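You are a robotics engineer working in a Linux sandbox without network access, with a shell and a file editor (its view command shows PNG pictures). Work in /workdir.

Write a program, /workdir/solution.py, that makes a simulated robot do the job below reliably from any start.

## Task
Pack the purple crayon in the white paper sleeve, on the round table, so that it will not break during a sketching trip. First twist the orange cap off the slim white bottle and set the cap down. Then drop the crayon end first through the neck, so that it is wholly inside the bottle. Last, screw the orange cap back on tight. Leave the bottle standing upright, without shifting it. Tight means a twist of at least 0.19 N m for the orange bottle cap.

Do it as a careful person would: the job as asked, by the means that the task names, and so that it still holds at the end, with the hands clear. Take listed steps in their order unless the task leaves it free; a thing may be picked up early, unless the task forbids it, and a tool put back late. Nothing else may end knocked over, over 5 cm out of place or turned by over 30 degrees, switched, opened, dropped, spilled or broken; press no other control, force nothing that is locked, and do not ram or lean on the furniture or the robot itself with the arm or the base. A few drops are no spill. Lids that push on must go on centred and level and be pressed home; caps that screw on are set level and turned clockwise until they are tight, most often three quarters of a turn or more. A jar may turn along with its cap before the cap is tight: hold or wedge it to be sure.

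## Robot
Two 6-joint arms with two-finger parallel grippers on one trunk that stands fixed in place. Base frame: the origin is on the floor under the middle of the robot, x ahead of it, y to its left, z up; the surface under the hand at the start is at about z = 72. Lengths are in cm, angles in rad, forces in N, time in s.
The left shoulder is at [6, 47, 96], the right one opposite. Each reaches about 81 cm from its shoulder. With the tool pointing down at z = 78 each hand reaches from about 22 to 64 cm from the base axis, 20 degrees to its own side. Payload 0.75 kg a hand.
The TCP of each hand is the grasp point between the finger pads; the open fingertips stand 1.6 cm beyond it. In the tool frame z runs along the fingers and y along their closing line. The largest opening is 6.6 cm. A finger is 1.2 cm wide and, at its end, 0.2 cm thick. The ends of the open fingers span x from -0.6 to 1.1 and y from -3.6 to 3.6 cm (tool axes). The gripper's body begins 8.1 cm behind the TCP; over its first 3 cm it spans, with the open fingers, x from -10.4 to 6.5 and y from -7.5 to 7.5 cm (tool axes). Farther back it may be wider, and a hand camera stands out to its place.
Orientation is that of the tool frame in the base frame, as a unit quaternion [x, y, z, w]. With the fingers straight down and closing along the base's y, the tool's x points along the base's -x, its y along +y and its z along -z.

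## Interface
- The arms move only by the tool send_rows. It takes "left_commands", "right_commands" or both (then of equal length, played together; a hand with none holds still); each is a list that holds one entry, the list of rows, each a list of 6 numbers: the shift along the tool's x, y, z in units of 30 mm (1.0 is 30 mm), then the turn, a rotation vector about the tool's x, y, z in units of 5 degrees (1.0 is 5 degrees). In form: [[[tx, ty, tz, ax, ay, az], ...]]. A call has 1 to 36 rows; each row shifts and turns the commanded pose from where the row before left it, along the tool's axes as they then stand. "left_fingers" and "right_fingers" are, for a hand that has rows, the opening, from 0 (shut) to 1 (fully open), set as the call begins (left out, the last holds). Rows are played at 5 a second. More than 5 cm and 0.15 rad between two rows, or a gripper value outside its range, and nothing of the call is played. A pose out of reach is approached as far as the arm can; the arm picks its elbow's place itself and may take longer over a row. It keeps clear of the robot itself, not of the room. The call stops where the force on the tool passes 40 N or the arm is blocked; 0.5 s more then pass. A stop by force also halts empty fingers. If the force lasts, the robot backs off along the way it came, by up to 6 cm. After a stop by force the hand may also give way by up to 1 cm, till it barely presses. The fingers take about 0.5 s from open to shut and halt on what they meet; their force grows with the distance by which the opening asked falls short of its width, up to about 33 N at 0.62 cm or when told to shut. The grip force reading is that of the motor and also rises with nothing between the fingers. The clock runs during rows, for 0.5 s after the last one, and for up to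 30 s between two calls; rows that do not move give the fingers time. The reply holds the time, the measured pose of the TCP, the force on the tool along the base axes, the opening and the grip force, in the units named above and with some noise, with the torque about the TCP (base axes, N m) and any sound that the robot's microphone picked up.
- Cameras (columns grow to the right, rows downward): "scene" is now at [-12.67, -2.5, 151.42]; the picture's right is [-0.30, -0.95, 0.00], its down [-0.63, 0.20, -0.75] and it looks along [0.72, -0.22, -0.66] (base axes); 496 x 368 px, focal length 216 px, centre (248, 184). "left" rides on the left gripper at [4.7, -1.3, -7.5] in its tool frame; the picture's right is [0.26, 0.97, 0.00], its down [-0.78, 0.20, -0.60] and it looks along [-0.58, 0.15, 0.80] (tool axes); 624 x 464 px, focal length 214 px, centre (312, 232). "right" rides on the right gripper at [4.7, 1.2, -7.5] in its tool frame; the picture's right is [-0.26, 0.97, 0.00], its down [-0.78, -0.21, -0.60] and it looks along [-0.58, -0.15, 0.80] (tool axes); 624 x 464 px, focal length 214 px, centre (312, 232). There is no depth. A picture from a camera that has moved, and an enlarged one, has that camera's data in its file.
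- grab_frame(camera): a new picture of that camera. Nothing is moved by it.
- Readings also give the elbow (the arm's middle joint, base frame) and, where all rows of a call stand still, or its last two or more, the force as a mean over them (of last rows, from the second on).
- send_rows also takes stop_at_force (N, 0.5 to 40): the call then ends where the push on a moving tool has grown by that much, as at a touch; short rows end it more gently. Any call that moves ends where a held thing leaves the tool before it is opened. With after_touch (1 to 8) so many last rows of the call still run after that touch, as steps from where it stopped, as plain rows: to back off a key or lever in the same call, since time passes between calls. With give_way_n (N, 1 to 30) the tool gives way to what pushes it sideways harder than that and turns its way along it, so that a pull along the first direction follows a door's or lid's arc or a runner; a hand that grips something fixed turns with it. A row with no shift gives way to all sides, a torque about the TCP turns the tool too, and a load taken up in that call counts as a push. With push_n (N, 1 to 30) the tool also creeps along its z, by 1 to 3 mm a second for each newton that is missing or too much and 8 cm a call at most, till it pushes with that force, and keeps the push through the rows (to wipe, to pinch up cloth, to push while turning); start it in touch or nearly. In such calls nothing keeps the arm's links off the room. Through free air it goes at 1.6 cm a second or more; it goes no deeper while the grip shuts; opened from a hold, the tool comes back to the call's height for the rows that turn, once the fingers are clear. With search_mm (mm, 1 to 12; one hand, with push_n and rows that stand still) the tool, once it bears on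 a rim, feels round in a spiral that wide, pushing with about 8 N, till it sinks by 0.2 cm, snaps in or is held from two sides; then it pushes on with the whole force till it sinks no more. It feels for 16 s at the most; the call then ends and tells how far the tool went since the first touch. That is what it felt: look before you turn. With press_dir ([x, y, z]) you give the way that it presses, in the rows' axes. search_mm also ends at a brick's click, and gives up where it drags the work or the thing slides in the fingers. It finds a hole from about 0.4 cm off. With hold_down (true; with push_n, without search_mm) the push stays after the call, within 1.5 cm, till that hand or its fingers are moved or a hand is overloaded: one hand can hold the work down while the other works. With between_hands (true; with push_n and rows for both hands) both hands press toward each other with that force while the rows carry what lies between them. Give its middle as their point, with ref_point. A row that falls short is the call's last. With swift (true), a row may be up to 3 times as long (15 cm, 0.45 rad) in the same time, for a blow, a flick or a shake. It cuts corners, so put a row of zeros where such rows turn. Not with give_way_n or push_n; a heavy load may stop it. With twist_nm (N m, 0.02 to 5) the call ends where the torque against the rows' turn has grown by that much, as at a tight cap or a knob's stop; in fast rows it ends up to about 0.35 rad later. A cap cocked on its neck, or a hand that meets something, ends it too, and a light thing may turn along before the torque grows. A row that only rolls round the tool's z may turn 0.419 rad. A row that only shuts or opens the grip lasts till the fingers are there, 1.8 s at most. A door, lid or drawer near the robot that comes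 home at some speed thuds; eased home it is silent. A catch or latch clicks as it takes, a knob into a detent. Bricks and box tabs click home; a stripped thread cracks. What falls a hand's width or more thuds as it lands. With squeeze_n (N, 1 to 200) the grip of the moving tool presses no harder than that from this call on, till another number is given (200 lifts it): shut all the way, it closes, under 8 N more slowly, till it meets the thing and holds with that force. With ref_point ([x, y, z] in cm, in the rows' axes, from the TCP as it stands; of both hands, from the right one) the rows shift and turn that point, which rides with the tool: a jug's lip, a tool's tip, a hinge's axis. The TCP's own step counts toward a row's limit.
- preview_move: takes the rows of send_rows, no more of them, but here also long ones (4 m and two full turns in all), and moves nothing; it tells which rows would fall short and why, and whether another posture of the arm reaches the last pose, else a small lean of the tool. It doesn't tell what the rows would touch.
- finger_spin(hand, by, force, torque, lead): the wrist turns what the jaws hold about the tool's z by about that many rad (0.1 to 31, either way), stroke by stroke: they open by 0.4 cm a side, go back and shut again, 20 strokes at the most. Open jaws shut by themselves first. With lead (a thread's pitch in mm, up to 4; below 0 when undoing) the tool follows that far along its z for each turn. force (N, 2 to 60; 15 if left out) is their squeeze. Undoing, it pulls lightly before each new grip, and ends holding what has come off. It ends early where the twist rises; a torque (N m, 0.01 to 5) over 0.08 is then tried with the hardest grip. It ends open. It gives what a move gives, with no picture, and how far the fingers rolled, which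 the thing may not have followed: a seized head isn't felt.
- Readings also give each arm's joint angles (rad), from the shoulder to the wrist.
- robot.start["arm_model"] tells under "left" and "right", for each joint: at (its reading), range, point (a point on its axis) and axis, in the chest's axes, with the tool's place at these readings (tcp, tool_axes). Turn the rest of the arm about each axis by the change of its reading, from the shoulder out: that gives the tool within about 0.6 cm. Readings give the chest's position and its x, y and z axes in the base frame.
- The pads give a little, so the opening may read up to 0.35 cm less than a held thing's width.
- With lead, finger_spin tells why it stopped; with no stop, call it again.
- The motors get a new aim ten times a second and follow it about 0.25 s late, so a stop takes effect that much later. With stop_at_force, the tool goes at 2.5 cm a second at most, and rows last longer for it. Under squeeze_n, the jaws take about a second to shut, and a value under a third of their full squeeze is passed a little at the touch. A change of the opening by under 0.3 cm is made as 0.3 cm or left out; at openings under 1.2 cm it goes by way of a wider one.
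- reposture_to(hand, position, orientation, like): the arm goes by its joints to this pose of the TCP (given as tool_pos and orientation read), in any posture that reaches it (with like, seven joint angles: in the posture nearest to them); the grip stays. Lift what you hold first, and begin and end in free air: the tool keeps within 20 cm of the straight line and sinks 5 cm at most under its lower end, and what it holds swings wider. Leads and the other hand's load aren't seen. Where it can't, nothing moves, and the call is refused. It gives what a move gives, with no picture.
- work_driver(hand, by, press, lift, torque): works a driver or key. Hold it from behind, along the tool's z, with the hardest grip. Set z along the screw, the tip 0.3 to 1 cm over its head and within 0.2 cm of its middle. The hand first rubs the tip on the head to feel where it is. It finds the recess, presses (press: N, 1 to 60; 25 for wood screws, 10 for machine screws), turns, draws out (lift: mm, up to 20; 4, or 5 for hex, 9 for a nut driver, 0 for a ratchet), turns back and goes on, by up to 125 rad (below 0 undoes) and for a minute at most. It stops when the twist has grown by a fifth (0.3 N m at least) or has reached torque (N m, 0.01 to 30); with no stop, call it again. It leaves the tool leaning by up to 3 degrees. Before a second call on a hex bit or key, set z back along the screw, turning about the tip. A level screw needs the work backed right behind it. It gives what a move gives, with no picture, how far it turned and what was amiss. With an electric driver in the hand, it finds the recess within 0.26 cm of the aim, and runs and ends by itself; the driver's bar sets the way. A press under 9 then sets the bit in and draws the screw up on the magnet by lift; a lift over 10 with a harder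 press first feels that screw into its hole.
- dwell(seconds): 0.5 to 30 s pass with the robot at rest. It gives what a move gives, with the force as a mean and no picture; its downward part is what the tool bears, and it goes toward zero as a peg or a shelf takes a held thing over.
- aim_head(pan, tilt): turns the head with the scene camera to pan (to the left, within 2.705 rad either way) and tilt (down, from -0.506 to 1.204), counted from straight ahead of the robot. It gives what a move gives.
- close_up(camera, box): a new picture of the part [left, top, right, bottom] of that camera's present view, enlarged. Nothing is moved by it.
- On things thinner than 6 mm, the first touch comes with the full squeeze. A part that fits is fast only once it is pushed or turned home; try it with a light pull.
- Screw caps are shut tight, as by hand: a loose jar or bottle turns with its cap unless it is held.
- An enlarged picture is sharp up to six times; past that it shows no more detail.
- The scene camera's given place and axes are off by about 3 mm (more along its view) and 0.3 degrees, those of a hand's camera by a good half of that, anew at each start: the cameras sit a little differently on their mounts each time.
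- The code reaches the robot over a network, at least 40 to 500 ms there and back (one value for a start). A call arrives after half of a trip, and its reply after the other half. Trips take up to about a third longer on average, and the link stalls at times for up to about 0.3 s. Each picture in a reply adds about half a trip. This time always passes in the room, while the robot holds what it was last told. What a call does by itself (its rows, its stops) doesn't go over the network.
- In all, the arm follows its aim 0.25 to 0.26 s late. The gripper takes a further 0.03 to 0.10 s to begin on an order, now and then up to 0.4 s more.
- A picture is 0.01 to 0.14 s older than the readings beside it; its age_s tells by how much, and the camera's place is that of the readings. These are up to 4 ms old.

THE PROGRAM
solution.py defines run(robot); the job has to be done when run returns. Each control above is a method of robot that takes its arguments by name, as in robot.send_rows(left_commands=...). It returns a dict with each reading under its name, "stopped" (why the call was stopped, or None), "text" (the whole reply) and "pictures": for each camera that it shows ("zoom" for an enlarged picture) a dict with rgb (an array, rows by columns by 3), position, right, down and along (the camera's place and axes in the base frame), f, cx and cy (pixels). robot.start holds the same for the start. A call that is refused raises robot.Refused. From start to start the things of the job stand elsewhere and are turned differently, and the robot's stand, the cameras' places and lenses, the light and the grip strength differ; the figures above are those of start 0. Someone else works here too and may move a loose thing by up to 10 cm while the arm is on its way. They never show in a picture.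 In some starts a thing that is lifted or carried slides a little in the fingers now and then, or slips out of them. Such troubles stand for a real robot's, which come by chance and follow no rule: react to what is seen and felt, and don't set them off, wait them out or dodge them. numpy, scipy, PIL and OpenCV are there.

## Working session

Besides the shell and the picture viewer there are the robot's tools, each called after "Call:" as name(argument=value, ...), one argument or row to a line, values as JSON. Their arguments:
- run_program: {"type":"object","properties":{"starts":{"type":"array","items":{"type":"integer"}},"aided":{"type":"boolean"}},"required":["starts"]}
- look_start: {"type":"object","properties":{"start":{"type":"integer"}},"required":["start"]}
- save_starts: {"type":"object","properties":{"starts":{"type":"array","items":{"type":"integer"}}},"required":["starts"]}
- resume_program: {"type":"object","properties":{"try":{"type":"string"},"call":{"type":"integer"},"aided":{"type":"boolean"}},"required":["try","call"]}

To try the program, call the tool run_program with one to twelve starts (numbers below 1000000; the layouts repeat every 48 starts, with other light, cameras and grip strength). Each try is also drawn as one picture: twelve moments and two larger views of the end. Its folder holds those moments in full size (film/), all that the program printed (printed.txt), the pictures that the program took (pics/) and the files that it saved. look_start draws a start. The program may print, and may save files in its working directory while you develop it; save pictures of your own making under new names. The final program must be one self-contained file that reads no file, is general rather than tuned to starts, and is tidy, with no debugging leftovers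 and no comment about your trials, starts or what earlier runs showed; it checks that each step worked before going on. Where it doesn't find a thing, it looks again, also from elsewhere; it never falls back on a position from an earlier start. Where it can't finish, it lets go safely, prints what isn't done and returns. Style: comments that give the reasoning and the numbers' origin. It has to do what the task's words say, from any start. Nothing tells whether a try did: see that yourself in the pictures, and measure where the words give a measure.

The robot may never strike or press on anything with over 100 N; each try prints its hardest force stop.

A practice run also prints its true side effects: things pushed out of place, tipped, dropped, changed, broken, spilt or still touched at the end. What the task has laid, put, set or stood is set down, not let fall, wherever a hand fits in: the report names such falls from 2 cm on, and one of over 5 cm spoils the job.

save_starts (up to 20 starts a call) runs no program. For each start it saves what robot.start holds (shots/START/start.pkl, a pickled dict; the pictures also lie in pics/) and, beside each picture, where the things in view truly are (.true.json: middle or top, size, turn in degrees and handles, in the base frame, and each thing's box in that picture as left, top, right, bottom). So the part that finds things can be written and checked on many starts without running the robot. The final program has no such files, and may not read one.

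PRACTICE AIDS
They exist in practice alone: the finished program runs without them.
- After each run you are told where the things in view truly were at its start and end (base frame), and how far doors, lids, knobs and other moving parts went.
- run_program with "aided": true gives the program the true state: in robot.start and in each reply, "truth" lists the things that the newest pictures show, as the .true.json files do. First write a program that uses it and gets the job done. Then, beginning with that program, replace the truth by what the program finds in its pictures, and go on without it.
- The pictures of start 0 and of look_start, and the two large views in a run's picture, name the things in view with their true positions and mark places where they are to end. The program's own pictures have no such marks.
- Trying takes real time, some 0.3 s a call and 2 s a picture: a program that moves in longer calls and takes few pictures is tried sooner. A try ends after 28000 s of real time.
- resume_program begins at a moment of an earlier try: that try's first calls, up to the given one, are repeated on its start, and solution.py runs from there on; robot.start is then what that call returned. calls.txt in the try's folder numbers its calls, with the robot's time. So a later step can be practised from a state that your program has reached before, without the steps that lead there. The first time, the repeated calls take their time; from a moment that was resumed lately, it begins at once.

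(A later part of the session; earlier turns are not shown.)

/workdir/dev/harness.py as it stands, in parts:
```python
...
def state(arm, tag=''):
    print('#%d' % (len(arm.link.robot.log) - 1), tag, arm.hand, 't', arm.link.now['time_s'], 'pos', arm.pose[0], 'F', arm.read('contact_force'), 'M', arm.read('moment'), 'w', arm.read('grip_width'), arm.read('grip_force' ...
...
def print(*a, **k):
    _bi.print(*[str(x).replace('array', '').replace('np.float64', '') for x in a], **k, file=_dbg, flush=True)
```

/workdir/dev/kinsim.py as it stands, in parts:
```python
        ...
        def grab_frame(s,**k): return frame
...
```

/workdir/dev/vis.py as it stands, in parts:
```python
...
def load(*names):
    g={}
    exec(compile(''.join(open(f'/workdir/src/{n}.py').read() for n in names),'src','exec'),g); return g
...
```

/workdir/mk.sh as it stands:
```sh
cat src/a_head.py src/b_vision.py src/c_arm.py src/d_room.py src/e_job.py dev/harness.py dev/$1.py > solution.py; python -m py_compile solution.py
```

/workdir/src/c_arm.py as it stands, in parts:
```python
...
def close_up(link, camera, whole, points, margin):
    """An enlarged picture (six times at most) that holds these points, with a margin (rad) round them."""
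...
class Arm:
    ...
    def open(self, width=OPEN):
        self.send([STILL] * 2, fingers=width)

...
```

Call:
resume_program(
  try="runs/085_start239",
  call=146,
  aided=true,
)

```text
start 239: the program ran to its end; ended at 184 s after 3 calls; force stops 0; side effects: none; picture: runs/087_start239/film.png
truly, at the start (base frame, cm): empty varnish bottle middle [35.3, -22.6, 79.5], turned 114.0 degrees; crayon middle [50.3, 12.0, 72.4], turned -126.0 degrees; orange bottle cap middle [35.3, -22.6, 86.6], turned 114.0 degrees; white bottle cap middle [30.0, -40.0, 73.1], turned -135.0 degrees; narrow white paintbrush middle [62.2, 11.1, 79.2], turned -157.0 degrees; black round paintbrush middle [67.0, 8.5, 84.4], turned -153.0 degrees; capped round paintbrush middle [68.4, 10.0, 85.7], turned -147.0 degrees; wide white paintbrush middle [65.2, 11.2, 79.3], turned -138.0 degrees; wide orange flat paintbrush middle [65.4, 18.1, 83.9], turned -107.0 degrees; fine round paintbrush middle [67.3, 9.6, 83.2], turned -130.0 degrees
truly, at the end (base frame, cm): empty varnish bottle middle [35.4, -19.5, 79.5], turned 117.0 degrees; crayon middle [56.9, 13.7, 72.4], turned -135.0 degrees; narrow white paintbrush middle [62.2, 11.1, 79.2], turned -158.0 degrees; red brush pot middle [63.2, 12.6, 77.0], turned -135.0 degrees; wide white paintbrush middle [65.2, 11.1, 79.3], turned -139.0 degrees; black round paintbrush middle [67.1, 8.5, 84.4], turned -153.0 degrees; small dark flat paintbrush middle [66.5, 16.0, 81.7], turned -114.0 degrees; fine round paintbrush middle [67.3, 9.5, 83.2], turned -130.0 degrees; brown round paintbrush middle [67.7, 9.9, 82.7], turned -130.0 degrees; medium flat paintbrush middle [67.2, 14.9, 82.1], turned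 -98.0 degrees; wide orange flat paintbrush middle [65.4, 18.1, 83.9], turned -107.0 degrees; dark flat paintbrush middle [67.0, 16.7, 83.5], turned -114.0 degrees; orange round paintbrush middle [68.5, 12.0, 84.0], turned -142.0 degrees; capped round paintbrush middle [68.4, 9.9, 85.7], turned -146.0 degrees; dark putty eraser middle [69.0, -2.8, 72.9]; linseed oil bottle middle [72.8, -12.8, 79.1], turned -170.0 degrees
truly, parts that move: charcoal box tray slides from 0 (shut) to 82 (open) mm: 0 at the start, 0 to 0 on the way, 0 at the end
time_s 183.4
left_tool_pos [53.54, 11.84, 82.24]
left_orientation [0.934, 0.196, 0.289, -0.071]
left_joint angles [0.82, 0.89, 0.0, 1.079, -0.663, 1.075, -1.613]
left_grip_width 6.59
left_contact_force [-14.1, 15.4, 3.2]
left_elbow [24.41, 27.21, 110.31]
[('crayon', [56.9, 13.7, 72.4], -135.0, 108), ('narrow white p', [62.2, 11.1, 79.2], -158.0, 36), ('red brush pot', [63.2, 12.6, 77.0], -135.0, 0), ('wide white pai', [65.2, 11.1, 79.3], -139.0, 33), ('black round pa', [67.1, 8.5, 84.4], -153.0, 20), ('small dark fla', [66.5, 16.0, 81.7], -114.0, 33), ('fine round pai', [67.3, 9.5, 83.2], -130.0, 10), ('brown round pa', [67.7, 9.9, 82.7], -130.0, 29), ('medium flat pa', [67.2, 14.9, 82.1], -98.0, 43), ('wide orange fl', [65.4, 18.1, 83.9], -107.0, 40), ('dark flat pain', [67.0, 16.7, 83.5], -114.0, 37), ('orange round p', [68.5, 12.0, 84.0], -142.0, 18), ('capped round p', [68.4, 9.9, 85.7], -146.0, 18)]
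```

Call:
resume_program(
  try="runs/085_start239",
  call=155,
  aided=true,
)

```text
start 239: the program ran to its end; ended at 201 s after 3 calls; force stops 0; side effects: crayon is still touched; picture: runs/088_start239/film.png
truly, at the start (base frame, cm): empty varnish bottle middle [35.3, -22.6, 79.5], turned 114.0 degrees; crayon middle [50.3, 12.0, 72.4], turned -126.0 degrees; orange bottle cap middle [35.3, -22.6, 86.6], turned 114.0 degrees; white bottle cap middle [30.0, -40.0, 73.1], turned -135.0 degrees; narrow white paintbrush middle [62.2, 11.1, 79.2], turned -157.0 degrees; black round paintbrush middle [67.0, 8.5, 84.4], turned -153.0 degrees; capped round paintbrush middle [68.4, 10.0, 85.7], turned -147.0 degrees; wide white paintbrush middle [65.2, 11.2, 79.3], turned -138.0 degrees; wide orange flat paintbrush middle [65.4, 18.1, 83.9], turned -107.0 degrees; fine round paintbrush middle [67.3, 9.6, 83.2], turned -130.0 degrees
truly, at the end (base frame, cm): empty varnish bottle middle [35.4, -19.5, 79.5], turned 117.0 degrees; crayon middle [57.1, 13.5, 72.4], turned -138.0 degrees; red brush pot middle [63.5, 12.4, 77.0], turned -134.0 degrees; narrow white paintbrush middle [62.5, 10.9, 79.2], turned -158.0 degrees; wide white paintbrush middle [65.4, 11.0, 79.2], turned -140.0 degrees; small dark flat paintbrush middle [66.7, 15.8, 81.7], turned -113.0 degrees; brown round paintbrush middle [67.9, 9.8, 82.7], turned -129.0 degrees; medium flat paintbrush middle [67.4, 14.7, 82.1], turned -98.0 degrees; black round paintbrush middle [67.4, 8.3, 84.4], turned -154.0 degrees; fine round paintbrush middle [67.6, 9.4, 83.2], turned -129.0 degrees; orange round paintbrush middle [68.8, 11.8, 84.0], turned -141.0 degrees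; dark flat paintbrush middle [67.2, 16.6, 83.4], turned -113.0 degrees; wide orange flat paintbrush middle [65.6, 18.0, 83.9], turned -106.0 degrees; capped round paintbrush middle [68.7, 9.8, 85.7], turned -146.0 degrees; dark putty eraser middle [69.0, -2.8, 72.9]; linseed oil bottle middle [72.8, -12.8, 79.1], turned -170.0 degrees
time_s 200.5
left_tool_pos [53.79, 11.45, 73.28]
left_orientation [0.933, 0.193, 0.295, -0.071]
left_joint angles [0.826, 1.08, 0.0, 1.025, -0.733, 0.97, -1.501]
left_grip_width 0.83
left_contact_force [-3.1, 1.8, 5.3]
left_elbow [25.79, 25.51, 104.91]
[('crayon', [57.1, 13.5, 72.4], -138.0, 109), ('red brush pot', [63.4, 12.4, 77.0], -134.0, 0), ('narrow white p', [62.5, 10.9, 79.2], -158.0, 36), ('wide white pai', [65.4, 11.0, 79.2], -140.0, 33), ('small dark fla', [66.7, 15.8, 81.7], -113.0, 33), ('brown round pa', [67.9, 9.8, 82.7], -129.0, 30), ('medium flat pa', [67.4, 14.7, 82.1], -98.0, 43), ('black round pa', [67.4, 8.3, 84.4], -154.0, 21), ('fine round pai', [67.6, 9.4, 83.2], -129.0, 10), ('orange round p', [68.8, 11.8, 84.0], -141.0, 19), ('dark flat pain', [67.2, 16.6, 83.4], -113.0, 37), ('wide orange fl', [65.6, 18.0, 83.9], -106.0, 40), ('capped round p', [68.7, 9.8, 85.7], -146.0, 18)]
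```

```bash
cd /workdir && python - <<'E'
import pickle,cv2,numpy as np
ims=[]
for run in ('087','088'):
    s,r,r2,r3=pickle.load(open(f'runs/{run}_start239/state.pkl','rb'))
    row=[cv2.resize(np.uint8(p)[...,::-1],(500,372)) for p in (r['pictures']['zoom']['rgb'],r2['pictures']['left']['rgb'],r3['pictures']['right']['rgb'])]
    ims.append(np.hstack(row))
cv2.imwrite('m.png',np.vstack(ims))
print([t for t in r['truth'] if 'pot' in t['name']])
E
```

```text
[{'name': 'red brush pot', 'centre': [63.4, 12.4, 77.0], 'size': [11.1, 11.1, 10.0], 'yaw': -134.0, 'tilt': 0, 'foot_top_z': [72.0, 82.0]}]
```

View /workdir/m.png

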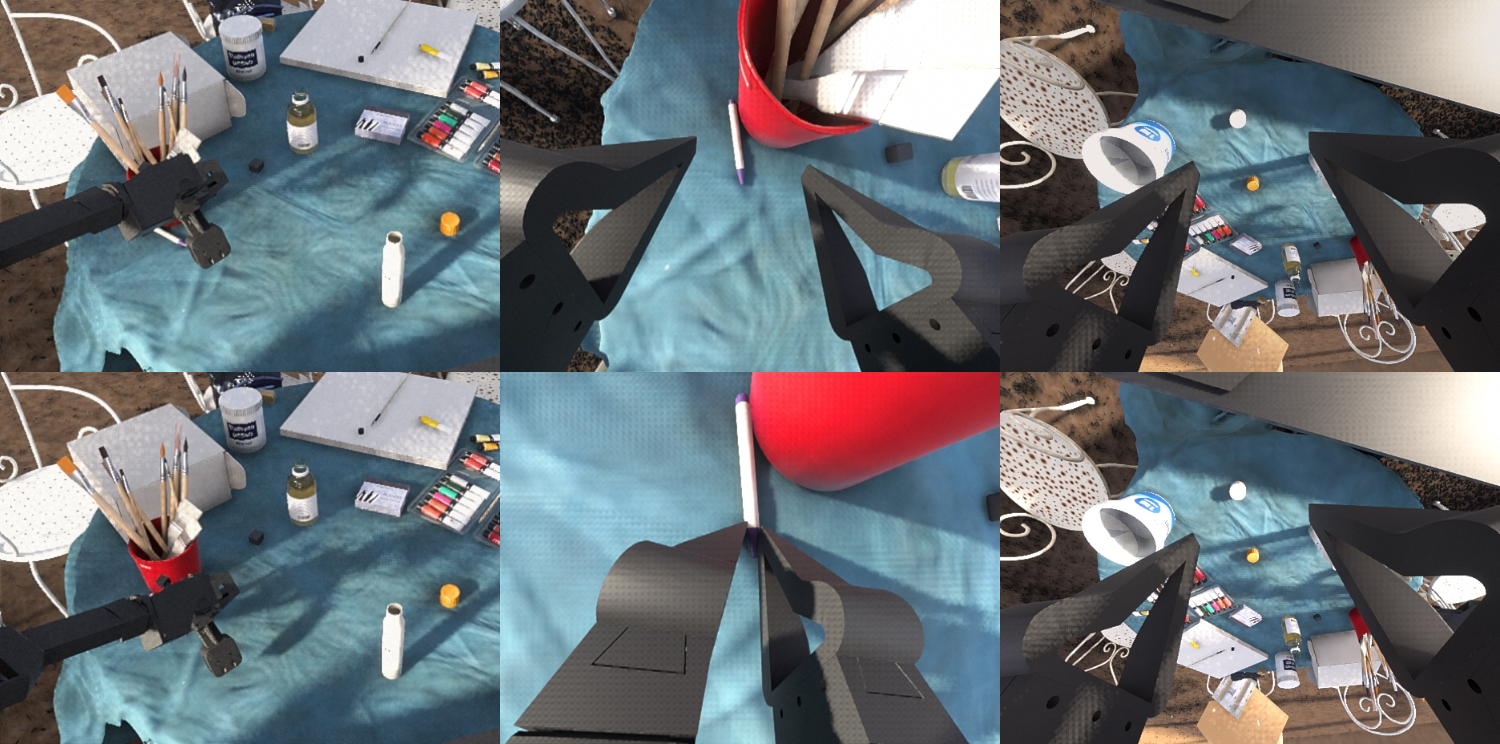

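Call:
resume_program(
  try="runs/085_start239",
  call=154,
  aided=true,
)

```text
start 239: the program ran to its end; ended at 197 s after 3 calls; force stops 0; side effects: none; picture: runs/089_start239/film.png
truly, at the start (base frame, cm): empty varnish bottle middle [35.3, -22.6, 79.5], turned 114.0 degrees; crayon middle [50.3, 12.0, 72.4], turned -126.0 degrees; orange bottle cap middle [35.3, -22.6, 86.6], turned 114.0 degrees; white bottle cap middle [30.0, -40.0, 73.1], turned -135.0 degrees; narrow white paintbrush middle [62.2, 11.1, 79.2], turned -157.0 degrees; black round paintbrush middle [67.0, 8.5, 84.4], turned -153.0 degrees; capped round paintbrush middle [68.4, 10.0, 85.7], turned -147.0 degrees; wide white paintbrush middle [65.2, 11.2, 79.3], turned -138.0 degrees; wide orange flat paintbrush middle [65.4, 18.1, 83.9], turned -107.0 degrees; fine round paintbrush middle [67.3, 9.6, 83.2], turned -130.0 degrees
truly, at the end (base frame, cm): empty varnish bottle middle [35.4, -19.5, 79.5], turned 117.0 degrees; crayon middle [56.9, 13.7, 72.4], turned -135.0 degrees; red brush pot middle [63.2, 12.6, 77.0], turned -135.0 degrees; narrow white paintbrush middle [62.2, 11.1, 79.2], turned -158.0 degrees; wide white paintbrush middle [65.2, 11.1, 79.3], turned -139.0 degrees; small dark flat paintbrush middle [66.5, 16.0, 81.7], turned -114.0 degrees; brown round paintbrush middle [67.7, 9.9, 82.7], turned -130.0 degrees; medium flat paintbrush middle [67.2, 14.9, 82.1], turned -98.0 degrees; black round paintbrush middle [67.1, 8.5, 84.4], turned -153.0 degrees; fine round paintbrush middle [67.3, 9.5, 83.2], turned -130.0 degrees; orange round paintbrush middle [68.5, 12.0, 84.0], turned -142.0 degrees; dark flat paintbrush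 middle [67.0, 16.7, 83.5], turned -114.0 degrees; wide orange flat paintbrush middle [65.4, 18.1, 83.9], turned -107.0 degrees; capped round paintbrush middle [68.4, 9.9, 85.7], turned -146.0 degrees; dark putty eraser middle [69.0, -2.8, 72.9]; linseed oil bottle middle [72.8, -12.8, 79.1], turned -170.0 degrees
time_s 196.1
left_tool_pos [53.72, 11.36, 73.28]
left_orientation [0.934, 0.19, 0.295, -0.073]
left_joint angles [0.827, 1.082, 0.0, 1.023, -0.733, 0.972, -1.508]
left_grip_width 3.11
left_contact_force [-0.1, -3.6, 5.9]
left_elbow [25.81, 25.41, 104.81]
[('crayon', [56.9, 13.7, 72.4], -135.0, 108), ('red brush pot', [63.2, 12.6, 77.0], -135.0, 0), ('narrow white p', [62.2, 11.1, 79.2], -158.0, 36), ('wide white pai', [65.2, 11.1, 79.3], -139.0, 33), ('small dark fla', [66.5, 16.0, 81.7], -114.0, 33), ('brown round pa', [67.7, 9.9, 82.7], -130.0, 29), ('medium flat pa', [67.2, 14.9, 82.1], -98.0, 43), ('black round pa', [67.1, 8.5, 84.4], -153.0, 20), ('fine round pai', [67.3, 9.5, 83.2], -130.0, 10), ('orange round p', [68.5, 12.0, 84.0], -142.0, 18), ('dark flat pain', [67.0, 16.7, 83.5], -114.0, 37), ('wide orange fl', [65.4, 18.1, 83.9], -107.0, 40), ('capped round p', [68.4, 9.9, 85.7], -146.0, 18)]
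```

Call:
resume_program(
  try="runs/085_start239",
  call=156,
  aided=true,
)

```text
start 239: the program ran to its end; ended at 204 s after 3 calls; force stops 0; side effects: round brush black was pushed out of place; crayon is still touched; picture: runs/090_start239/film.png
truly, at the start (base frame, cm): empty varnish bottle middle [35.3, -22.6, 79.5], turned 114.0 degrees; crayon middle [50.3, 12.0, 72.4], turned -126.0 degrees; orange bottle cap middle [35.3, -22.6, 86.6], turned 114.0 degrees; white bottle cap middle [30.0, -40.0, 73.1], turned -135.0 degrees; narrow white paintbrush middle [62.2, 11.1, 79.2], turned -157.0 degrees; black round paintbrush middle [67.0, 8.5, 84.4], turned -153.0 degrees; capped round paintbrush middle [68.4, 10.0, 85.7], turned -147.0 degrees; wide white paintbrush middle [65.2, 11.2, 79.3], turned -138.0 degrees; wide orange flat paintbrush middle [65.4, 18.1, 83.9], turned -107.0 degrees; fine round paintbrush middle [67.3, 9.6, 83.2], turned -130.0 degrees
truly, at the end (base frame, cm): empty varnish bottle middle [35.4, -19.5, 79.5], turned 117.0 degrees; crayon middle [51.4, 7.9, 72.9], turned -151.0 degrees; narrow white paintbrush middle [62.8, 10.7, 79.1], turned -145.0 degrees; red brush pot middle [63.6, 12.0, 77.0], turned -131.0 degrees; wide white paintbrush middle [65.3, 11.1, 78.9], turned -142.0 degrees; black round paintbrush middle [67.9, 8.5, 83.3], turned -155.0 degrees; brown round paintbrush middle [68.1, 9.7, 82.4], turned -130.0 degrees; fine round paintbrush middle [67.9, 9.3, 83.2], turned -126.0 degrees; small dark flat paintbrush middle [66.6, 15.6, 81.7], turned -109.0 degrees; dark putty eraser middle [69.0, -2.8, 72.9]; medium flat paintbrush middle [67.4, 14.6, 82.1], turned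 -92.0 degrees; orange round paintbrush middle [68.8, 11.1, 83.4], turned -132.0 degrees; dark flat paintbrush middle [67.0, 16.4, 83.4], turned -109.0 degrees; wide orange flat paintbrush middle [65.4, 17.7, 83.9], turned -102.0 degrees; capped round paintbrush middle [69.2, 9.7, 85.1], turned -149.0 degrees; white bottle cap middle [30.0, -40.0, 73.1], turned -135.0 degrees
time_s 203.5
left_tool_pos [47.58, 6.26, 73.74]
left_orientation [0.933, 0.193, 0.295, -0.071]
left_joint angles [0.972, 1.079, 0.0, 1.014, -0.71, 1.065, -1.401]
left_grip_width 0.72
left_contact_force [-1.7, 1.9, 1.1]
left_elbow [22.51, 22.81, 105.01]
[('crayon', [51.4, 7.9, 73.0], -151.0, 108), ('narrow white p', [62.8, 10.7, 79.1], -145.0, 38), ('red brush pot', [63.6, 12.0, 77.0], -131.0, 0), ('wide white pai', [65.3, 11.1, 78.9], -142.0, 37), ('black round pa', [67.9, 8.5, 83.3], -155.0, 32), ('brown round pa', [68.1, 9.7, 82.4], -130.0, 32), ('fine round pai', [67.9, 9.3, 83.2], -126.0, 10), ('small dark fla', [66.6, 15.6, 81.7], -109.0, 33), ('medium flat pa', [67.4, 14.6, 82.1], -92.0, 43), ('orange round p', [68.8, 11.1, 83.4], -132.0, 26), ('dark flat pain', [67.0, 16.4, 83.4], -109.0, 37), ('wide orange fl', [65.4, 17.7, 83.9], -102.0, 40), ('capped round p', [69.2, 9.7, 85.1], -149.0, 25)]
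```

Call:
resume_program(
  try="runs/085_start239",
  call=159,
  aided=true,
)

```text
start 239: the program ran to its end; ended at 210 s after 3 calls; force stops 0; side effects: round brush black was pushed out of place; picture: runs/091_start239/film.png
truly, at the start (base frame, cm): empty varnish bottle middle [35.3, -22.6, 79.5], turned 114.0 degrees; crayon middle [50.3, 12.0, 72.4], turned -126.0 degrees; orange bottle cap middle [35.3, -22.6, 86.6], turned 114.0 degrees; white bottle cap middle [30.0, -40.0, 73.1], turned -135.0 degrees; narrow white paintbrush middle [62.2, 11.1, 79.2], turned -157.0 degrees; black round paintbrush middle [67.0, 8.5, 84.4], turned -153.0 degrees; capped round paintbrush middle [68.4, 10.0, 85.7], turned -147.0 degrees; wide white paintbrush middle [65.2, 11.2, 79.3], turned -138.0 degrees; wide orange flat paintbrush middle [65.4, 18.1, 83.9], turned -107.0 degrees; fine round paintbrush middle [67.3, 9.6, 83.2], turned -130.0 degrees
truly, at the end (base frame, cm): empty varnish bottle middle [35.4, -19.5, 79.5], turned 117.0 degrees; crayon middle [51.4, 7.9, 72.4], turned -151.0 degrees; white bottle cap middle [30.0, -40.0, 73.1], turned -135.0 degrees; water tub middle [39.7, -59.0, 78.2], turned -153.0 degrees; orange bottle cap middle [45.9, -33.1, 73.2], turned 103.0 degrees
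time_s 209.6
left_tool_pos [24.2, 37.46, 104.19]
left_orientation [0.259, 0.966, -0.009, -0.007]
left_joint angles [0.463, -0.503, 0.0, 2.107, 0.019, 1.548, -0.063]
left_grip_width 6.55
left_contact_force [10.6, -6.5, 3.1]
left_elbow [-2.29, 51.11, 125.21]
[('crayon', [51.4, 7.9, 72.4], -151.0, 108)]
```

```bash
cd /workdir && sh mk.sh full && sed -n 120,175p dev/kinsim.py; cat dev/rerun.py | head -40; python - <<'E'
import pickle
S=pickle.load(open('/workdir/dev/allsurveys.pkl','rb'))
print(len(S))
for n in sorted(S):
    T=S[n][2]
    print(n,n%48,[ (k[:8],T[k]['centre'][:2]) for k in ('red brush pot','narrow white paintbrush','white bottle cap','crayon') if k in T])
E
```

```text
        return g['spread'](e,foot)>1 and sc.room_at(e*[1,1,0]+72*UP).min()>1.0
    while 1:
        foot=foot0 if seed%2 else np.array([r.uniform(*eval(os.environ.get('X','28,61'))),r.uniform(-27,8),72.])
        c=c0 if seed%2 else crayon_at([r.uniform(29,57),r.uniform(-13,20)],r.uniform(-3.14,3.14))
        if n==15 and not seed%2:
            A=g['about_z'](0.79); f=lambda p:A@(p-[63.2,12.6,0])+[40.8,48.6,0]
            foot=f(foot); c=seen(f(c.base),A@c.axis,3)
            if foot[0]<33 or g['crayon_middle'](c)[0]<29: continue
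        if seed%2 or sc.room_at(foot[None])[0]>4 and free(c,foot) and g['spread'](g['crayon_middle'](c)[None],foot)>4: break
    while 1:
        a=r.uniform(0,6.28); move=r.uniform(4,10)*np.array([np.cos(a),np.sin(a),0])
        if free(seen(c.base+move,c.axis),foot): break
    W.update(foot=foot,crayon=c,move=move if seed%4 else None)
    head=f'{seed} layout {n} foot {foot[:2].round(1)} crayon {g["crayon_middle"](c)[:2].round(1)} yaw {np.degrees(np.arctan2(c.axis[1],c.axis[0])):.0f} moved to {(g["crayon_middle"](c)+move)[:2].round(1) if seed%4 else None}'
    g['run'](R())
    log=[l for l in W['log'] if 'not where it was' not in l]
    return W['ok'] and W['inside'] and W['capped'] and norm(W['foot']-foot)<0.7, head, log
if __name__=='__main__':
    from multiprocessing import Pool
    seeds=range(int(sys.argv[1]),int(sys.argv[1])+int(sys.argv[2])); bad=odd=0
    with Pool(os.cpu_count()) as P:
        for ok,head,log in P.imap(case,seeds):
            tr=[l for l in log if ':' in l]; bad+=not ok; odd+=bool(tr)
            if not ok or tr:
                print('OK ' if ok else 'BAD',head,[l for l in log if ':' not in l])
                for l in dict.fromkeys(tr): print('      ',tr.count(l),l[:170])
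    print('bad',bad,'with troubles',odd,'of',len(seeds))
"""Run the present source against a logged try (replies come back in order)."""
import sys; sys.path.insert(0,'/workdir/dev')
from vis import *
class End(BaseException): pass
class Fake:
    class Refused(Exception): pass
    def __init__(s,run):
        s.all=pickle.load(open(f'/workdir/runs/{run}/log.pkl','rb')); s.start=s.all[0][3]; s.log=s.all[:1]; s.notes=[]
    def __getattr__(s,name):
        def g(**k):
            if len(s.log)>=len(s.all): raise End('log ends')
            e=s.all[len(s.log)]
            if e[0]!=name:
                if name=='reposture_to': raise s.Refused('x')
                raise End(f'diverges at {len(s.log)}: {name} vs {e[0]}')
            if name=='reposture_to' and np.abs(np.subtract(k['like'],e[2]['like'])).max()>0.08: raise s.Refused('y')
            s.log.append(e); return e[3]
        return g
def program(quiet=True):
    src=''.join(open(f'/workdir/src/{n}.py').read() for n in 'a_head b_vision c_arm d_room e_job'.split())
    h=open('/workdir/dev/harness.py').read(); h=h[:h.index('import builtins')]
    g={}; exec(compile(src+h,'src','exec'),g)
    if quiet: g['print']=lambda *a,**k: None
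    return g
def rerun(run,g):
    rb=Fake(run)
    try: g['run'](rb)
    except End as e: return str(e), rb
    return 'finished', rb
160
0 0 [('white bo', [30.0, -40.0]), ('crayon', [39.4, 1.5])]
1 1 [('narrow w', [65.7, 7.6]), ('white bo', [33.5, -43.6]), ('crayon', [53.0, -12.5])]
2 2 [('narrow w', [62.2, 11.1]), ('white bo', [30.0, -40.0]), ('crayon', [36.6, 10.5])]
3 3 [('white bo', [33.5, -43.6]), ('crayon', [49.1, 6.8])]
4 4 [('narrow w', [62.2, 4.0]), ('crayon', [40.7, 4.8])]
5 5 [('narrow w', [62.2, 11.1]), ('white bo', [30.0, -40.0]), ('crayon', [49.4, 8.6])]
6 6 [('white bo', [30.0, -40.0]), ('crayon', [52.0, -0.9])]
7 7 [('red brus', [59.7, 9.0]), ('narrow w', [58.6, 7.6]), ('white bo', [26.4, -43.6]), ('crayon', [42.0, -12.4])]
8 8 [('narrow w', [62.2, 11.1]), ('white bo', [30.0, -40.0]), ('crayon', [45.2, 15.4])]
9 9 [('narrow w', [62.2, 11.1]), ('crayon', [31.5, 7.2])]
10 10 [('narrow w', [62.2, 4.0]), ('white bo', [30.0, -47.1]), ('crayon', [49.6, 2.8])]
11 11 [('red brus', [63.2, 12.6]), ('narrow w', [62.2, 11.1]), ('white bo', [30.0, -40.0]), ('crayon', [41.4, 9.0])]
12 12 [('white bo', [30.0, -40.0]), ('crayon', [51.1, -4.6])]
13 13 [('crayon', [48.8, 3.0])]
14 14 [('white bo', [30.0, -40.0]), ('crayon', [42.9, -9.3])]
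15 15 [('red brus', [40.8, 48.6]), ('narrow w', [41.1, 46.8]), ('white bo', [54.5, -12.1]), ('crayon', [35.6, 19.9])]
16 16 [('narrow w', [58.6, 7.6]), ('white bo', [26.4, -43.6]), ('crayon', [40.4, 5.2])]
17 17 [('red brus', [59.7, 9.0]), ('narrow w', [58.6, 7.6]), ('white bo', [26.4, -43.6]), ('crayon', [32.9, -6.2])]
18 18 [('crayon', [50.2, 5.9])]
19 19 [('narrow w', [65.7, 7.6]), ('white bo', [33.5, -43.6]), ('crayon', [45.2, 4.0])]
20 20 [('white bo', [33.5, -43.6]), ('crayon', [36.1, -5.4])]
21 21 [('narrow w', [62.2, 11.1]), ('white bo', [30.0, -40.0]), ('crayon', [56.6, -4.6])]
22 22 [('narrow w', [62.2, 11.1]), ('white bo', [30.0, -40.0]), ('crayon', [43.7, -0.8])]
23 23 [('white bo', [30.0, -40.0]), ('crayon', [38.1, 7.1])]
24 24 [('narrow w', [62.2, 11.1]), ('white bo', [30.0, -40.0]), ('crayon', [42.6, 10.4])]
25 25 [('crayon', [44.1, -4.0])]
26 26 [('narrow w', [62.2, 4.0]), ('white bo', [30.0, -47.1]), ('crayon', [36.4, -11.0])]
27 27 [('narrow w', [62.2, 11.1]), ('white bo', [30.0, -40.0]), ('crayon', [52.5, 5.3])]
28 28 [('narrow w', [62.2, 11.1]), ('white bo', [30.0, -40.0]), ('crayon', [31.7, -5.0])]
29 29 [('red brus', [59.7, 9.1]), ('narrow w', [58.6, 7.6]), ('crayon', [28.9, -3.2])]
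30 30 [('white bo', [33.5, -43.6]), ('crayon', [42.9, 10.1])]
31 31 [('white bo', [30.0, -40.0]), ('crayon', [30.6, 8.4])]
32 32 [('narrow w', [62.2, 11.1]), ('white bo', [30.0, -40.0]), ('crayon', [37.6, -6.8])]
33 33 [('red brus', [63.2, 12.6]), ('narrow w', [62.2, 11.1]), ('crayon', [40.5, 9.3])]
44 44 [('narrow w', [62.2, 11.1]), ('white bo', [30.0, -40.0]), ('crayon', [54.1, -0.1])]
47 47 [('narrow w', [62.2, 11.1]), ('white bo', [30.0, -40.0]), ('crayon', [50.3, 12.0])]
48 0 [('narrow w', [62.2, 11.1]), ('white bo', [30.0, -40.0]), ('crayon', [39.4, 1.5])]
49 1 [('narrow w', [65.7, 7.6]), ('crayon', [53.0, -12.5])]
50 2 [('white bo', [30.0, -40.0]), ('crayon', [36.6, 10.5])]
51 3 [('white bo', [33.5, -43.6]), ('crayon', [49.1, 6.8])]
52 4 [('narrow w', [62.2, 4.0]), ('white bo', [30.0, -47.1]), ('crayon', [40.7, 4.8])]
53 5 [('narrow w', [62.2, 11.1]), ('white bo', [30.0, -40.0]), ('crayon', [49.4, 8.6])]
54 6 [('red brus', [63.2, 12.6]), ('narrow w', [62.2, 11.1]), ('white bo', [30.0, -40.0]), ('crayon', [52.0, -0.9])]
55 7 [('red brus', [59.7, 9.0]), ('narrow w', [58.6, 7.6]), ('crayon', [42.0, -12.4])]
57 9 [('narrow w', [62.2, 11.1]), ('crayon', [31.5, 7.2])]
59 11 [('red brus', [63.2, 12.6]), ('narrow w', [62.2, 11.1]), ('white bo', [30.0, -40.0]), ('crayon', [41.4, 9.0])]
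60 12 [('narrow w', [62.2, 11.1]), ('white bo', [30.0, -40.0]), ('crayon', [51.1, -4.6])]
61 13 [('crayon', [48.8, 3.0])]
63 15 [('red brus', [40.8, 48.6]), ('narrow w', [41.1, 46.8]), ('crayon', [35.6, 19.9])]
69 21 [('narrow w', [62.2, 11.1]), ('white bo', [30.0, -40.0]), ('crayon', [56.6, -4.6])]
70 22 [('narrow w', [62.2, 11.1]), ('white bo', [30.0, -40.0]), ('crayon', [43.7, -0.8])]
75 27 [('narrow w', [62.2, 11.1]), ('white bo', [30.0, -40.0]), ('crayon', [52.5, 5.3])]
77 29 [('white bo', [26.4, -43.6]), ('crayon', [28.9, -3.2])]
78 30 [('crayon', [42.9, 10.1])]
82 34 [('white bo', [30.0, -47.1]), ('crayon', [32.3, -0.5])]
83 35 [('narrow w', [62.2, 11.1]), ('white bo', [30.0, -40.0]), ('crayon', [47.6, -0.1])]
84 36 [('narrow w', [62.2, 11.1]), ('white bo', [30.0, -40.0]), ('crayon', [52.4, -6.2])]
85 37 [('red brus', [59.7, 9.0]), ('narrow w', [58.6, 7.6]), ('crayon', [36.1, 11.0])]
86 38 [('white bo', [33.5, -43.6]), ('crayon', [40.5, -10.4])]
87 39 [('white bo', [33.5, -43.6]), ('crayon', [59.3, -3.7])]
88 40 [('white bo', [30.0, -40.0]), ('crayon', [40.0, -1.3])]
89 41 [('white bo', [33.5, -43.6]), ('crayon', [36.7, -4.3])]
90 42 [('narrow w', [62.2, 11.1]), ('white bo', [30.0, -40.0]), ('crayon', [44.4, 5.9])]
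91 43 [('narrow w', [62.2, 11.1]), ('white bo', [30.0, -40.0]), ('crayon', [43.8, 5.9])]
92 44 [('narrow w', [62.2, 11.1]), ('crayon', [54.1, -0.1])]
93 45 [('narrow w', [62.2, 11.1]), ('white bo', [30.0, -40.0]), ('crayon', [37.6, 14.3])]
94 46 [('narrow w', [62.2, 11.1]), ('white bo', [30.0, -40.0]), ('crayon', [49.1, 11.0])]
95 47 [('narrow w', [62.2, 11.1]), ('white bo', [30.0, -40.0]), ('crayon', [50.3, 12.0])]
96 0 [('narrow w', [62.2, 11.1]), ('white bo', [30.0, -40.0]), ('crayon', [39.4, 1.5])]
97 1 [('crayon', [53.0, -12.5])]
98 2 [('narrow w', [62.2, 11.1]), ('white bo', [30.0, -40.0]), ('crayon', [36.6, 10.5])]
99 3 [('white bo', [33.5, -43.6]), ('crayon', [49.1, 6.8])]
100 4 [('narrow w', [62.2, 4.0]), ('white bo', [30.0, -47.1]), ('crayon', [40.7, 4.8])]
101 5 [('red brus', [63.2, 12.6]), ('narrow w', [62.2, 11.1]), ('white bo', [30.0, -40.0]), ('crayon', [49.4, 8.6])]
102 6 [('narrow w', [62.2, 11.1]), ('white bo', [30.0, -40.0]), ('crayon', [52.0, -0.9])]
103 7 [('red brus', [59.7, 9.0]), ('narrow w', [58.6, 7.6]), ('white bo', [26.4, -43.6]), ('crayon', [42.0, -12.4])]
104 8 [('narrow w', [62.2, 11.1]), ('white bo', [30.0, -40.0]), ('crayon', [45.2, 15.3])]
105 9 [('white bo', [30.0, -40.0]), ('crayon', [31.5, 7.2])]
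106 10 [('narrow w', [62.2, 4.0]), ('white bo', [30.0, -47.1]), ('crayon', [49.6, 2.8])]
107 11 [('red brus', [63.2, 12.6]), ('narrow w', [62.2, 11.1]), ('white bo', [30.0, -40.0]), ('crayon', [41.4, 9.0])]
108 12 [('narrow w', [62.2, 11.1]), ('white bo', [30.0, -40.0]), ('crayon', [51.1, -4.6])]
109 13 [('white bo', [33.5, -43.6]), ('crayon', [48.8, 3.0])]
110 14 [('narrow w', [62.2, 11.1]), ('white bo', [30.0, -40.0]), ('crayon', [42.9, -9.3])]
111 15 [('red brus', [40.8, 48.6]), ('narrow w', [41.1, 46.8]), ('white bo', [54.5, -12.1]), ('crayon', [35.6, 19.9])]
112 16 [('white bo', [26.4, -43.6]), ('crayon', [40.4, 5.2])]
113 17 [('red brus', [59.7, 9.1]), ('narrow w', [58.6, 7.6]), ('crayon', [32.9, -6.1])]
114 18 [('crayon', [50.2, 5.9])]
115 19 [('narrow w', [65.7, 7.6]), ('white bo', [33.5, -43.6]), ('crayon', [45.2, 4.0])]
116 20 [('crayon', [36.1, -5.4])]
117 21 [('narrow w', [62.2, 11.1]), ('white bo', [30.0, -40.0]), ('crayon', [56.6, -4.6])]
118 22 [('white bo', [30.0, -40.0]), ('crayon', [43.7, -0.8])]
119 23 [('narrow w', [62.2, 11.1]), ('white bo', [30.0, -40.0]), ('crayon', [38.1, 7.1])]
120 24 [('narrow w', [62.2, 11.1]), ('white bo', [30.0, -40.0]), ('crayon', [42.6, 10.4])]
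121 25 [('narrow w', [58.6, 7.6]), ('white bo', [26.4, -43.6]), ('crayon', [44.1, -4.0])]
122 26 [('narrow w', [62.2, 4.0]), ('white bo', [30.0, -47.1]), ('crayon', [36.4, -11.0])]
123 27 [('narrow w', [62.2, 11.1]), ('white bo', [30.0, -40.0]), ('crayon', [52.5, 5.3])]
124 28 [('white bo', [30.0, -40.0]), ('crayon', [31.7, -5.0])]
125 29 [('white bo', [26.4, -43.6]), ('crayon', [28.9, -3.2])]
126 30 [('white bo', [33.5, -43.6]), ('crayon', [42.9, 10.1])]
127 31 [('white bo', [30.0, -40.0]), ('crayon', [30.6, 8.4])]
128 32 [('white bo', [30.0, -40.0]), ('crayon', [37.6, -6.8])]
129 33 [('red brus', [63.2, 12.6]), ('narrow w', [62.2, 11.1]), ('crayon', [40.5, 9.3])]
144 0 [('narrow w', [62.2, 11.1]), ('white bo', [30.0, -40.0]), ('crayon', [39.4, 1.5])]
145 1 [('narrow w', [65.7, 7.6]), ('white bo', [33.5, -43.6]), ('crayon', [53.0, -12.5])]
146 2 [('narrow w', [62.2, 11.1]), ('white bo', [30.0, -40.0]), ('crayon', [36.6, 10.5])]
147 3 [('white bo', [33.5, -43.6]), ('crayon', [49.1, 6.8])]
148 4 [('narrow w', [62.2, 4.0]), ('white bo', [30.0, -47.1]), ('crayon', [40.7, 4.8])]
149 5 [('red brus', [63.2, 12.6]), ('narrow w', [62.2, 11.1]), ('crayon', [49.4, 8.6])]
150 6 [('narrow w', [62.2, 11.1]), ('white bo', [30.0, -40.0]), ('crayon', [52.0, -0.9])]
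151 7 [('red brus', [59.7, 9.0]), ('narrow w', [58.6, 7.6]), ('white bo', [26.4, -43.6]), ('crayon', [42.0, -12.4])]
152 8 [('narrow w', [62.2, 11.1]), ('white bo', [30.0, -40.0]), ('crayon', [45.2, 15.3])]
153 9 [('narrow w', [62.2, 11.1]), ('white bo', [30.0, -40.0]), ('crayon', [31.5, 7.2])]
154 10 [('narrow w', [62.2, 4.0]), ('crayon', [49.6, 2.8])]
155 11 [('crayon', [41.4, 9.0])]
156 12 [('narrow w', [62.2, 11.1]), ('white bo', [30.0, -40.0]), ('crayon', [51.1, -4.6])]
157 13 [('crayon', [48.8, 3.0])]
158 14 [('narrow w', [62.2, 11.1]), ('white bo', [30.0, -40.0]), ('crayon', [42.9, -9.3])]
159 15 [('red brus', [40.8, 48.6]), ('narrow w', [41.1, 46.8]), ('white bo', [54.5, -12.1]), ('crayon', [35.6, 19.9])]
160 16 [('narrow w', [58.6, 7.6]), ('white bo', [26.4, -43.6]), ('crayon', [40.4, 5.2])]
161 17 [('red brus', [59.7, 9.0]), ('narrow w', [58.6, 7.6]), ('white bo', [26.4, -43.6]), ('crayon', [32.9, -6.2])]
162 18 [('white bo', [33.5, -43.6]), ('crayon', [50.2, 5.9])]
163 19 [('narrow w', [65.7, 7.6]), ('crayon', [45.2, 4.0])]
164 20 [('narrow w', [65.7, 7.6]), ('white bo', [33.5, -43.6]), ('crayon', [36.1, -5.4])]
165 21 [('narrow w', [62.2, 11.1]), ('white bo', [30.0, -40.0]), ('crayon', [56.6, -4.6])]
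166 22 [('narrow w', [62.2, 11.1]), ('white bo', [30.0, -40.0]), ('crayon', [43.7, -0.8])]
167 23 [('narrow w', [62.2, 11.1]), ('white bo', [30.0, -40.0]), ('crayon', [38.1, 7.1])]
168 24 [('narrow w', [62.2, 11.1]), ('white bo', [30.0, -40.0]), ('crayon', [42.6, 10.4])]
169 25 [('red brus', [59.7, 9.0]), ('narrow w', [58.6, 7.6]), ('white bo', [26.4, -43.6]), ('crayon', [44.1, -4.0])]
170 26 [('narrow w', [62.2, 4.0]), ('crayon', [36.4, -11.0])]
171 27 [('narrow w', [62.2, 11.1]), ('white bo', [30.0, -40.0]), ('crayon', [52.5, 5.3])]
172 28 [('narrow w', [62.2, 11.1]), ('white bo', [30.0, -40.0]), ('crayon', [31.8, -5.0])]
173 29 [('white bo', [26.4, -43.6]), ('crayon', [28.9, -3.2])]
174 30 [('white bo', [33.5, -43.6]), ('crayon', [42.9, 10.1])]
175 31 [('white bo', [30.0, -40.0]), ('crayon', [30.6, 8.4])]
176 32 [('narrow w', [62.2, 11.1]), ('crayon', [37.6, -6.8])]
177 33 [('red brus', [63.2, 12.6]), ('narrow w', [62.2, 11.1]), ('crayon', [40.5, 9.3])]
192 0 [('narrow w', [62.2, 11.1]), ('white bo', [30.0, -40.0]), ('crayon', [39.4, 1.5])]
193 1 [('narrow w', [65.7, 7.6]), ('white bo', [33.5, -43.6]), ('crayon', [53.0, -12.5])]
194 2 [('white bo', [30.0, -40.0]), ('crayon', [36.6, 10.5])]
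195 3 [('white bo', [33.5, -43.6]), ('crayon', [49.1, 6.8])]
196 4 [('narrow w', [62.2, 4.0]), ('white bo', [30.0, -47.1]), ('crayon', [40.7, 4.8])]
197 5 [('narrow w', [62.2, 11.1]), ('white bo', [30.0, -40.0]), ('crayon', [49.4, 8.6])]
198 6 [('red brus', [63.2, 12.6]), ('narrow w', [62.2, 11.1]), ('white bo', [30.0, -40.0]), ('crayon', [52.0, -0.9])]
199 7 [('red brus', [59.7, 9.1]), ('narrow w', [58.6, 7.6]), ('crayon', [42.0, -12.4])]
200 8 [('white bo', [30.0, -40.0]), ('crayon', [45.2, 15.3])]
201 9 [('narrow w', [62.2, 11.1]), ('white bo', [30.0, -40.0]), ('crayon', [31.5, 7.2])]
202 10 [('narrow w', [62.2, 4.0]), ('white bo', [30.0, -47.1]), ('crayon', [49.6, 2.8])]
203 11 [('narrow w', [62.2, 11.1]), ('white bo', [30.0, -40.0]), ('crayon', [41.4, 9.0])]
204 12 [('narrow w', [62.2, 11.1]), ('white bo', [30.0, -40.0]), ('crayon', [51.1, -4.6])]
205 13 [('crayon', [48.8, 3.0])]
206 14 [('narrow w', [62.2, 11.1]), ('white bo', [30.0, -40.0]), ('crayon', [42.9, -9.3])]
207 15 [('red brus', [40.8, 48.6]), ('narrow w', [41.1, 46.8]), ('white bo', [54.5, -12.1]), ('crayon', [35.6, 19.9])]
208 16 [('red brus', [59.7, 9.0]), ('narrow w', [58.6, 7.6]), ('white bo', [26.4, -43.6]), ('crayon', [40.4, 5.2])]
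1444 4 [('narrow w', [62.2, 4.0]), ('white bo', [30.0, -47.1]), ('crayon', [40.7, 4.8])]
1452 12 [('narrow w', [62.2, 11.1]), ('white bo', [30.0, -40.0]), ('crayon', [51.1, -4.6])]
1455 15 [('narrow w', [41.1, 46.8]), ('white bo', [54.5, -12.1]), ('crayon', [35.6, 19.9])]
1458 18 [('white bo', [33.5, -43.6]), ('crayon', [50.2, 5.9])]
1497 9 [('narrow w', [62.2, 11.1]), ('white bo', [30.0, -40.0]), ('crayon', [31.5, 7.2])]
1508 20 [('crayon', [36.1, -5.4])]
1633 1 [('narrow w', [65.7, 7.6]), ('white bo', [33.5, -43.6]), ('crayon', [53.0, -12.5])]
```

```bash
cd /workdir && cat > solution.py <<'E'
import pickle
def run(robot):
    s=robot.start
    for k in ('time_s','right_tool_pos','right_orientation','right_grip_width','right_grip_force','right_contact_force','stopped'): print(k,s.get(k))
    r=robot.close_up(camera='scene',box=[160,170,280,260])
    r2=robot.grab_frame(camera='left'); r3=robot.close_up(camera='right',box=[200,150,480,360])
    print([(t['name'][:14],t['centre'],t['yaw'],t.get('tilt')) for t in r3['truth'] if 'crayon' in t['name']])
    pickle.dump((dict(s),r,r2,r3),open('state.pkl','wb'))
E
grep -A32 "draw in" runs/086_start219/dbg.txt | tail -17 | cut -c1-230
```

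```text
    locate 3 (([51.28,  9.15, 72.52]), ([1., 1., 1.]))
    settle right [-0.06  0.08  0.28] [ 0.19 -0.12  0.25]
    locate 3 (([51.33,  9.26, 72.55]), ([1.  , 0.99, 1.  ]))
    settle right [ 0.09 -0.11  0.04] [-0.34 -0.09 -0.14]
    sink [0.17 0.15 0.34] [9.2, 6.6, -1.4]
    sink [0.11 0.21 0.63] [-7.4, -4.6, 3.1]
#31 crayon right t 44.5 pos [52.29  2.86 74.26] F [-5.2, -3.7, 2.5] M [0.08, -0.2, -0.13] w 0.84 9.7 q [0.735, 1.101, 0.0, 1.005, 0.733, 0.393, -0.922]
   truth [('empty ', [49.4, -19.2, 79.5], -1.0, 0), ('orange', [49.4, -19.2, 86.6], -1.0, 0), ('crayon', [53.0, 5.5, 72.4], -101.0, 17)]
  travel right [ 0.45 -0.52  2.12  0.06  1.54 -0.02] stops 2 1.5 [4. 4. 4. 4.]
   truth [('empty ', [49.4, -19.2, 79.5], -1.0, 0), ('orange', [49.4, -19.2, 86.6], -1.0, 0), ('crayon', [46.2, 2.9, 72.4], -115.0, 18)]
  travel left [-0.97  0.62  0.99 -0.01  1.01  0.03] stops 2 1.6 [4. 4. 4. 4.]
  sight left (([ 0.14,  1.21, -0.61]), ([-2.9, -2.5]), ([1., 1.])) [ 0.4  0.2 -0.7 -2.6 -0.6 -2.4] [-0.07  0.    0.02]
  travel left [-0.73  0.69  0.91 -0.41  1.14  0.57] stops 2 1.6 [4. 4. 4. 4.]
  sight left (([0.  , 0.24, 0.01]), ([0.1, 0.2]), ([1., 1.])) [ 0.5  0.4 -0.9 -2.8 -0.3 -1.9] [-0.11  0.04  0.06]
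  travel left [-1.15  0.75  0.91  0.56  0.89  1.07] stops 2 1.6 [4. 4. 4. 4.]
  sight left (([ 0.29,  0.23, -0.14]), ([-0.2,  0.1]), ([1., 1.])) [ 0.3  0.1 -0.4 -2.8 -0.6 -2. ] [-0.17  0.21 -0.01]
  travel left [-0.85  0.77  0.94 -0.46  0.9  -1.  ] stops 2 1.6 [4. 4. 4. 4.]
```

Call:
resume_program(
  try="runs/085_start219",
  call=31,
  aided=true,
)

```text
start 219: the program ran to its end; ended at 46 s after 3 calls; force stops 0; side effects: crayon is still touched; picture: runs/092_start219/film.png
truly, at the start (base frame, cm): empty varnish bottle middle [49.4, -19.2, 79.5], turned -1.0 degrees; crayon middle [52.5, 5.3, 72.4], turned -77.0 degrees; orange bottle cap middle [49.4, -19.2, 86.6], turned -1.0 degrees; water tub middle [39.7, -59.0, 78.2], turned -153.0 degrees; white bottle cap middle [30.0, -40.0, 73.1], turned -135.0 degrees; paint tube middle [54.6, -48.5, 72.7], turned 130.0 degrees; tube cap middle [58.2, -45.5, 73.1], turned 130.0 degrees; paint tube middle [56.2, -50.3, 72.7], turned 130.0 degrees; tube cap middle [59.8, -47.3, 73.1], turned 130.0 degrees; paint tube middle [57.8, -52.0, 72.7], turned 130.0 degrees; tube cap middle [61.4, -49.0, 73.1], turned 130.0 degrees; paint tube middle [59.1, -54.0, 72.7], turned 130.0 degrees; tube cap middle [62.7, -51.0, 73.1], turned 130.0 degrees; narrow white paintbrush middle [62.2, 11.1, 79.2], turned -157.0 degrees; paint tube middle [65.2, -38.9, 72.7], turned 131.0 degrees; paint tube middle [60.9, -55.6, 72.7], turned 130.0 degrees
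truly, at the end (base frame, cm): empty varnish bottle middle [49.4, -19.2, 79.5], turned -1.0 degrees; crayon middle [52.4, 5.6, 72.4], turned -91.0 degrees; narrow white paintbrush middle [62.2, 11.1, 79.2], turned -157.0 degrees; red brush pot middle [63.2, 12.6, 77.0], turned -135.0 degrees; wide white paintbrush middle [65.2, 11.2, 79.3], turned -138.0 degrees; dark putty eraser middle [69.0, -2.8, 72.9]; black round paintbrush middle [67.0, 8.5, 84.4], turned -153.0 degrees; fine round paintbrush middle [67.3, 9.6, 83.2], turned -130.0 degrees; orange round paintbrush middle [68.5, 12.0, 84.0], turned -142.0 degrees; small dark flat paintbrush middle [66.5, 16.0, 81.7], turned -114.0 degrees; medium flat paintbrush middle [67.2, 14.9, 82.1], turned -99.0 degrees; capped round paintbrush middle [68.4, 10.0, 85.7], turned -147.0 degrees; dark flat paintbrush middle [66.9, 16.8, 83.5], turned -115.0 degrees; wide orange flat paintbrush middle [65.4, 18.1, 83.9], turned -107.0 degrees; orange bottle cap middle [49.4, -19.2, 86.6], turned -1.0 degrees; linseed oil bottle middle [72.8, -12.8, 79.1], turned -170.0 degrees
truly, parts that move: charcoal box tray slides from 0 (shut) to 82 (open) mm: 0 at the start, 0 to 0 on the way, 0 at the end
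time_s 44.1
right_tool_pos [52.99, 2.66, 74.59]
right_orientation [-0.469, 0.799, 0.208, 0.314]
right_grip_width 1.01
right_grip_force 9.2
right_contact_force [-2.0, -1.9, 3.6]
stopped None
[('crayon', [52.4, 5.6, 72.4], -90.0, 38)]
```

Call:
resume_program(
  try="runs/085_start219",
  call=32,
  aided=true,
)

```text
start 219: the program ran to its end; ended at 48 s after 3 calls; force stops 0; side effects: crayon is still touched; picture: runs/093_start219/film.png
truly, at the start (base frame, cm): empty varnish bottle middle [49.4, -19.2, 79.5], turned -1.0 degrees; crayon middle [52.5, 5.3, 72.4], turned -77.0 degrees; orange bottle cap middle [49.4, -19.2, 86.6], turned -1.0 degrees; water tub middle [39.7, -59.0, 78.2], turned -153.0 degrees; white bottle cap middle [30.0, -40.0, 73.1], turned -135.0 degrees; paint tube middle [54.6, -48.5, 72.7], turned 130.0 degrees; tube cap middle [58.2, -45.5, 73.1], turned 130.0 degrees; paint tube middle [56.2, -50.3, 72.7], turned 130.0 degrees; tube cap middle [59.8, -47.3, 73.1], turned 130.0 degrees; paint tube middle [57.8, -52.0, 72.7], turned 130.0 degrees; tube cap middle [61.4, -49.0, 73.1], turned 130.0 degrees; paint tube middle [59.1, -54.0, 72.7], turned 130.0 degrees; tube cap middle [62.7, -51.0, 73.1], turned 130.0 degrees; narrow white paintbrush middle [62.2, 11.1, 79.2], turned -157.0 degrees; paint tube middle [65.2, -38.9, 72.7], turned 131.0 degrees; paint tube middle [60.9, -55.6, 72.7], turned 130.0 degrees
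truly, at the end (base frame, cm): empty varnish bottle middle [49.4, -19.2, 79.5], turned -1.0 degrees; crayon middle [52.7, 5.6, 72.4], turned -98.0 degrees; narrow white paintbrush middle [62.2, 11.1, 79.2], turned -157.0 degrees; red brush pot middle [63.2, 12.6, 77.0], turned -135.0 degrees; wide white paintbrush middle [65.2, 11.2, 79.3], turned -138.0 degrees; black round paintbrush middle [67.0, 8.5, 84.4], turned -153.0 degrees; dark putty eraser middle [69.0, -2.8, 72.9]; fine round paintbrush middle [67.3, 9.6, 83.2], turned -130.0 degrees; orange round paintbrush middle [68.5, 12.0, 84.0], turned -142.0 degrees; small dark flat paintbrush middle [66.5, 16.0, 81.7], turned -114.0 degrees; medium flat paintbrush middle [67.2, 14.9, 82.1], turned -99.0 degrees; capped round paintbrush middle [68.4, 10.0, 85.7], turned -147.0 degrees; dark flat paintbrush middle [66.9, 16.8, 83.5], turned -115.0 degrees; wide orange flat paintbrush middle [65.4, 18.1, 83.9], turned -107.0 degrees; linseed oil bottle middle [72.8, -12.8, 79.1], turned -170.0 degrees; white cardboard box middle [88.2, 15.6, 77.9], turned -154.0 degrees
time_s 46.6
right_tool_pos [53.06, 2.67, 74.72]
right_orientation [-0.47, 0.798, 0.208, 0.315]
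right_grip_width 0.77
right_grip_force 14.4
right_contact_force [-4.3, -2.7, 4.5]
stopped None
[('crayon', [52.7, 5.6, 72.4], -98.0, 36)]
```

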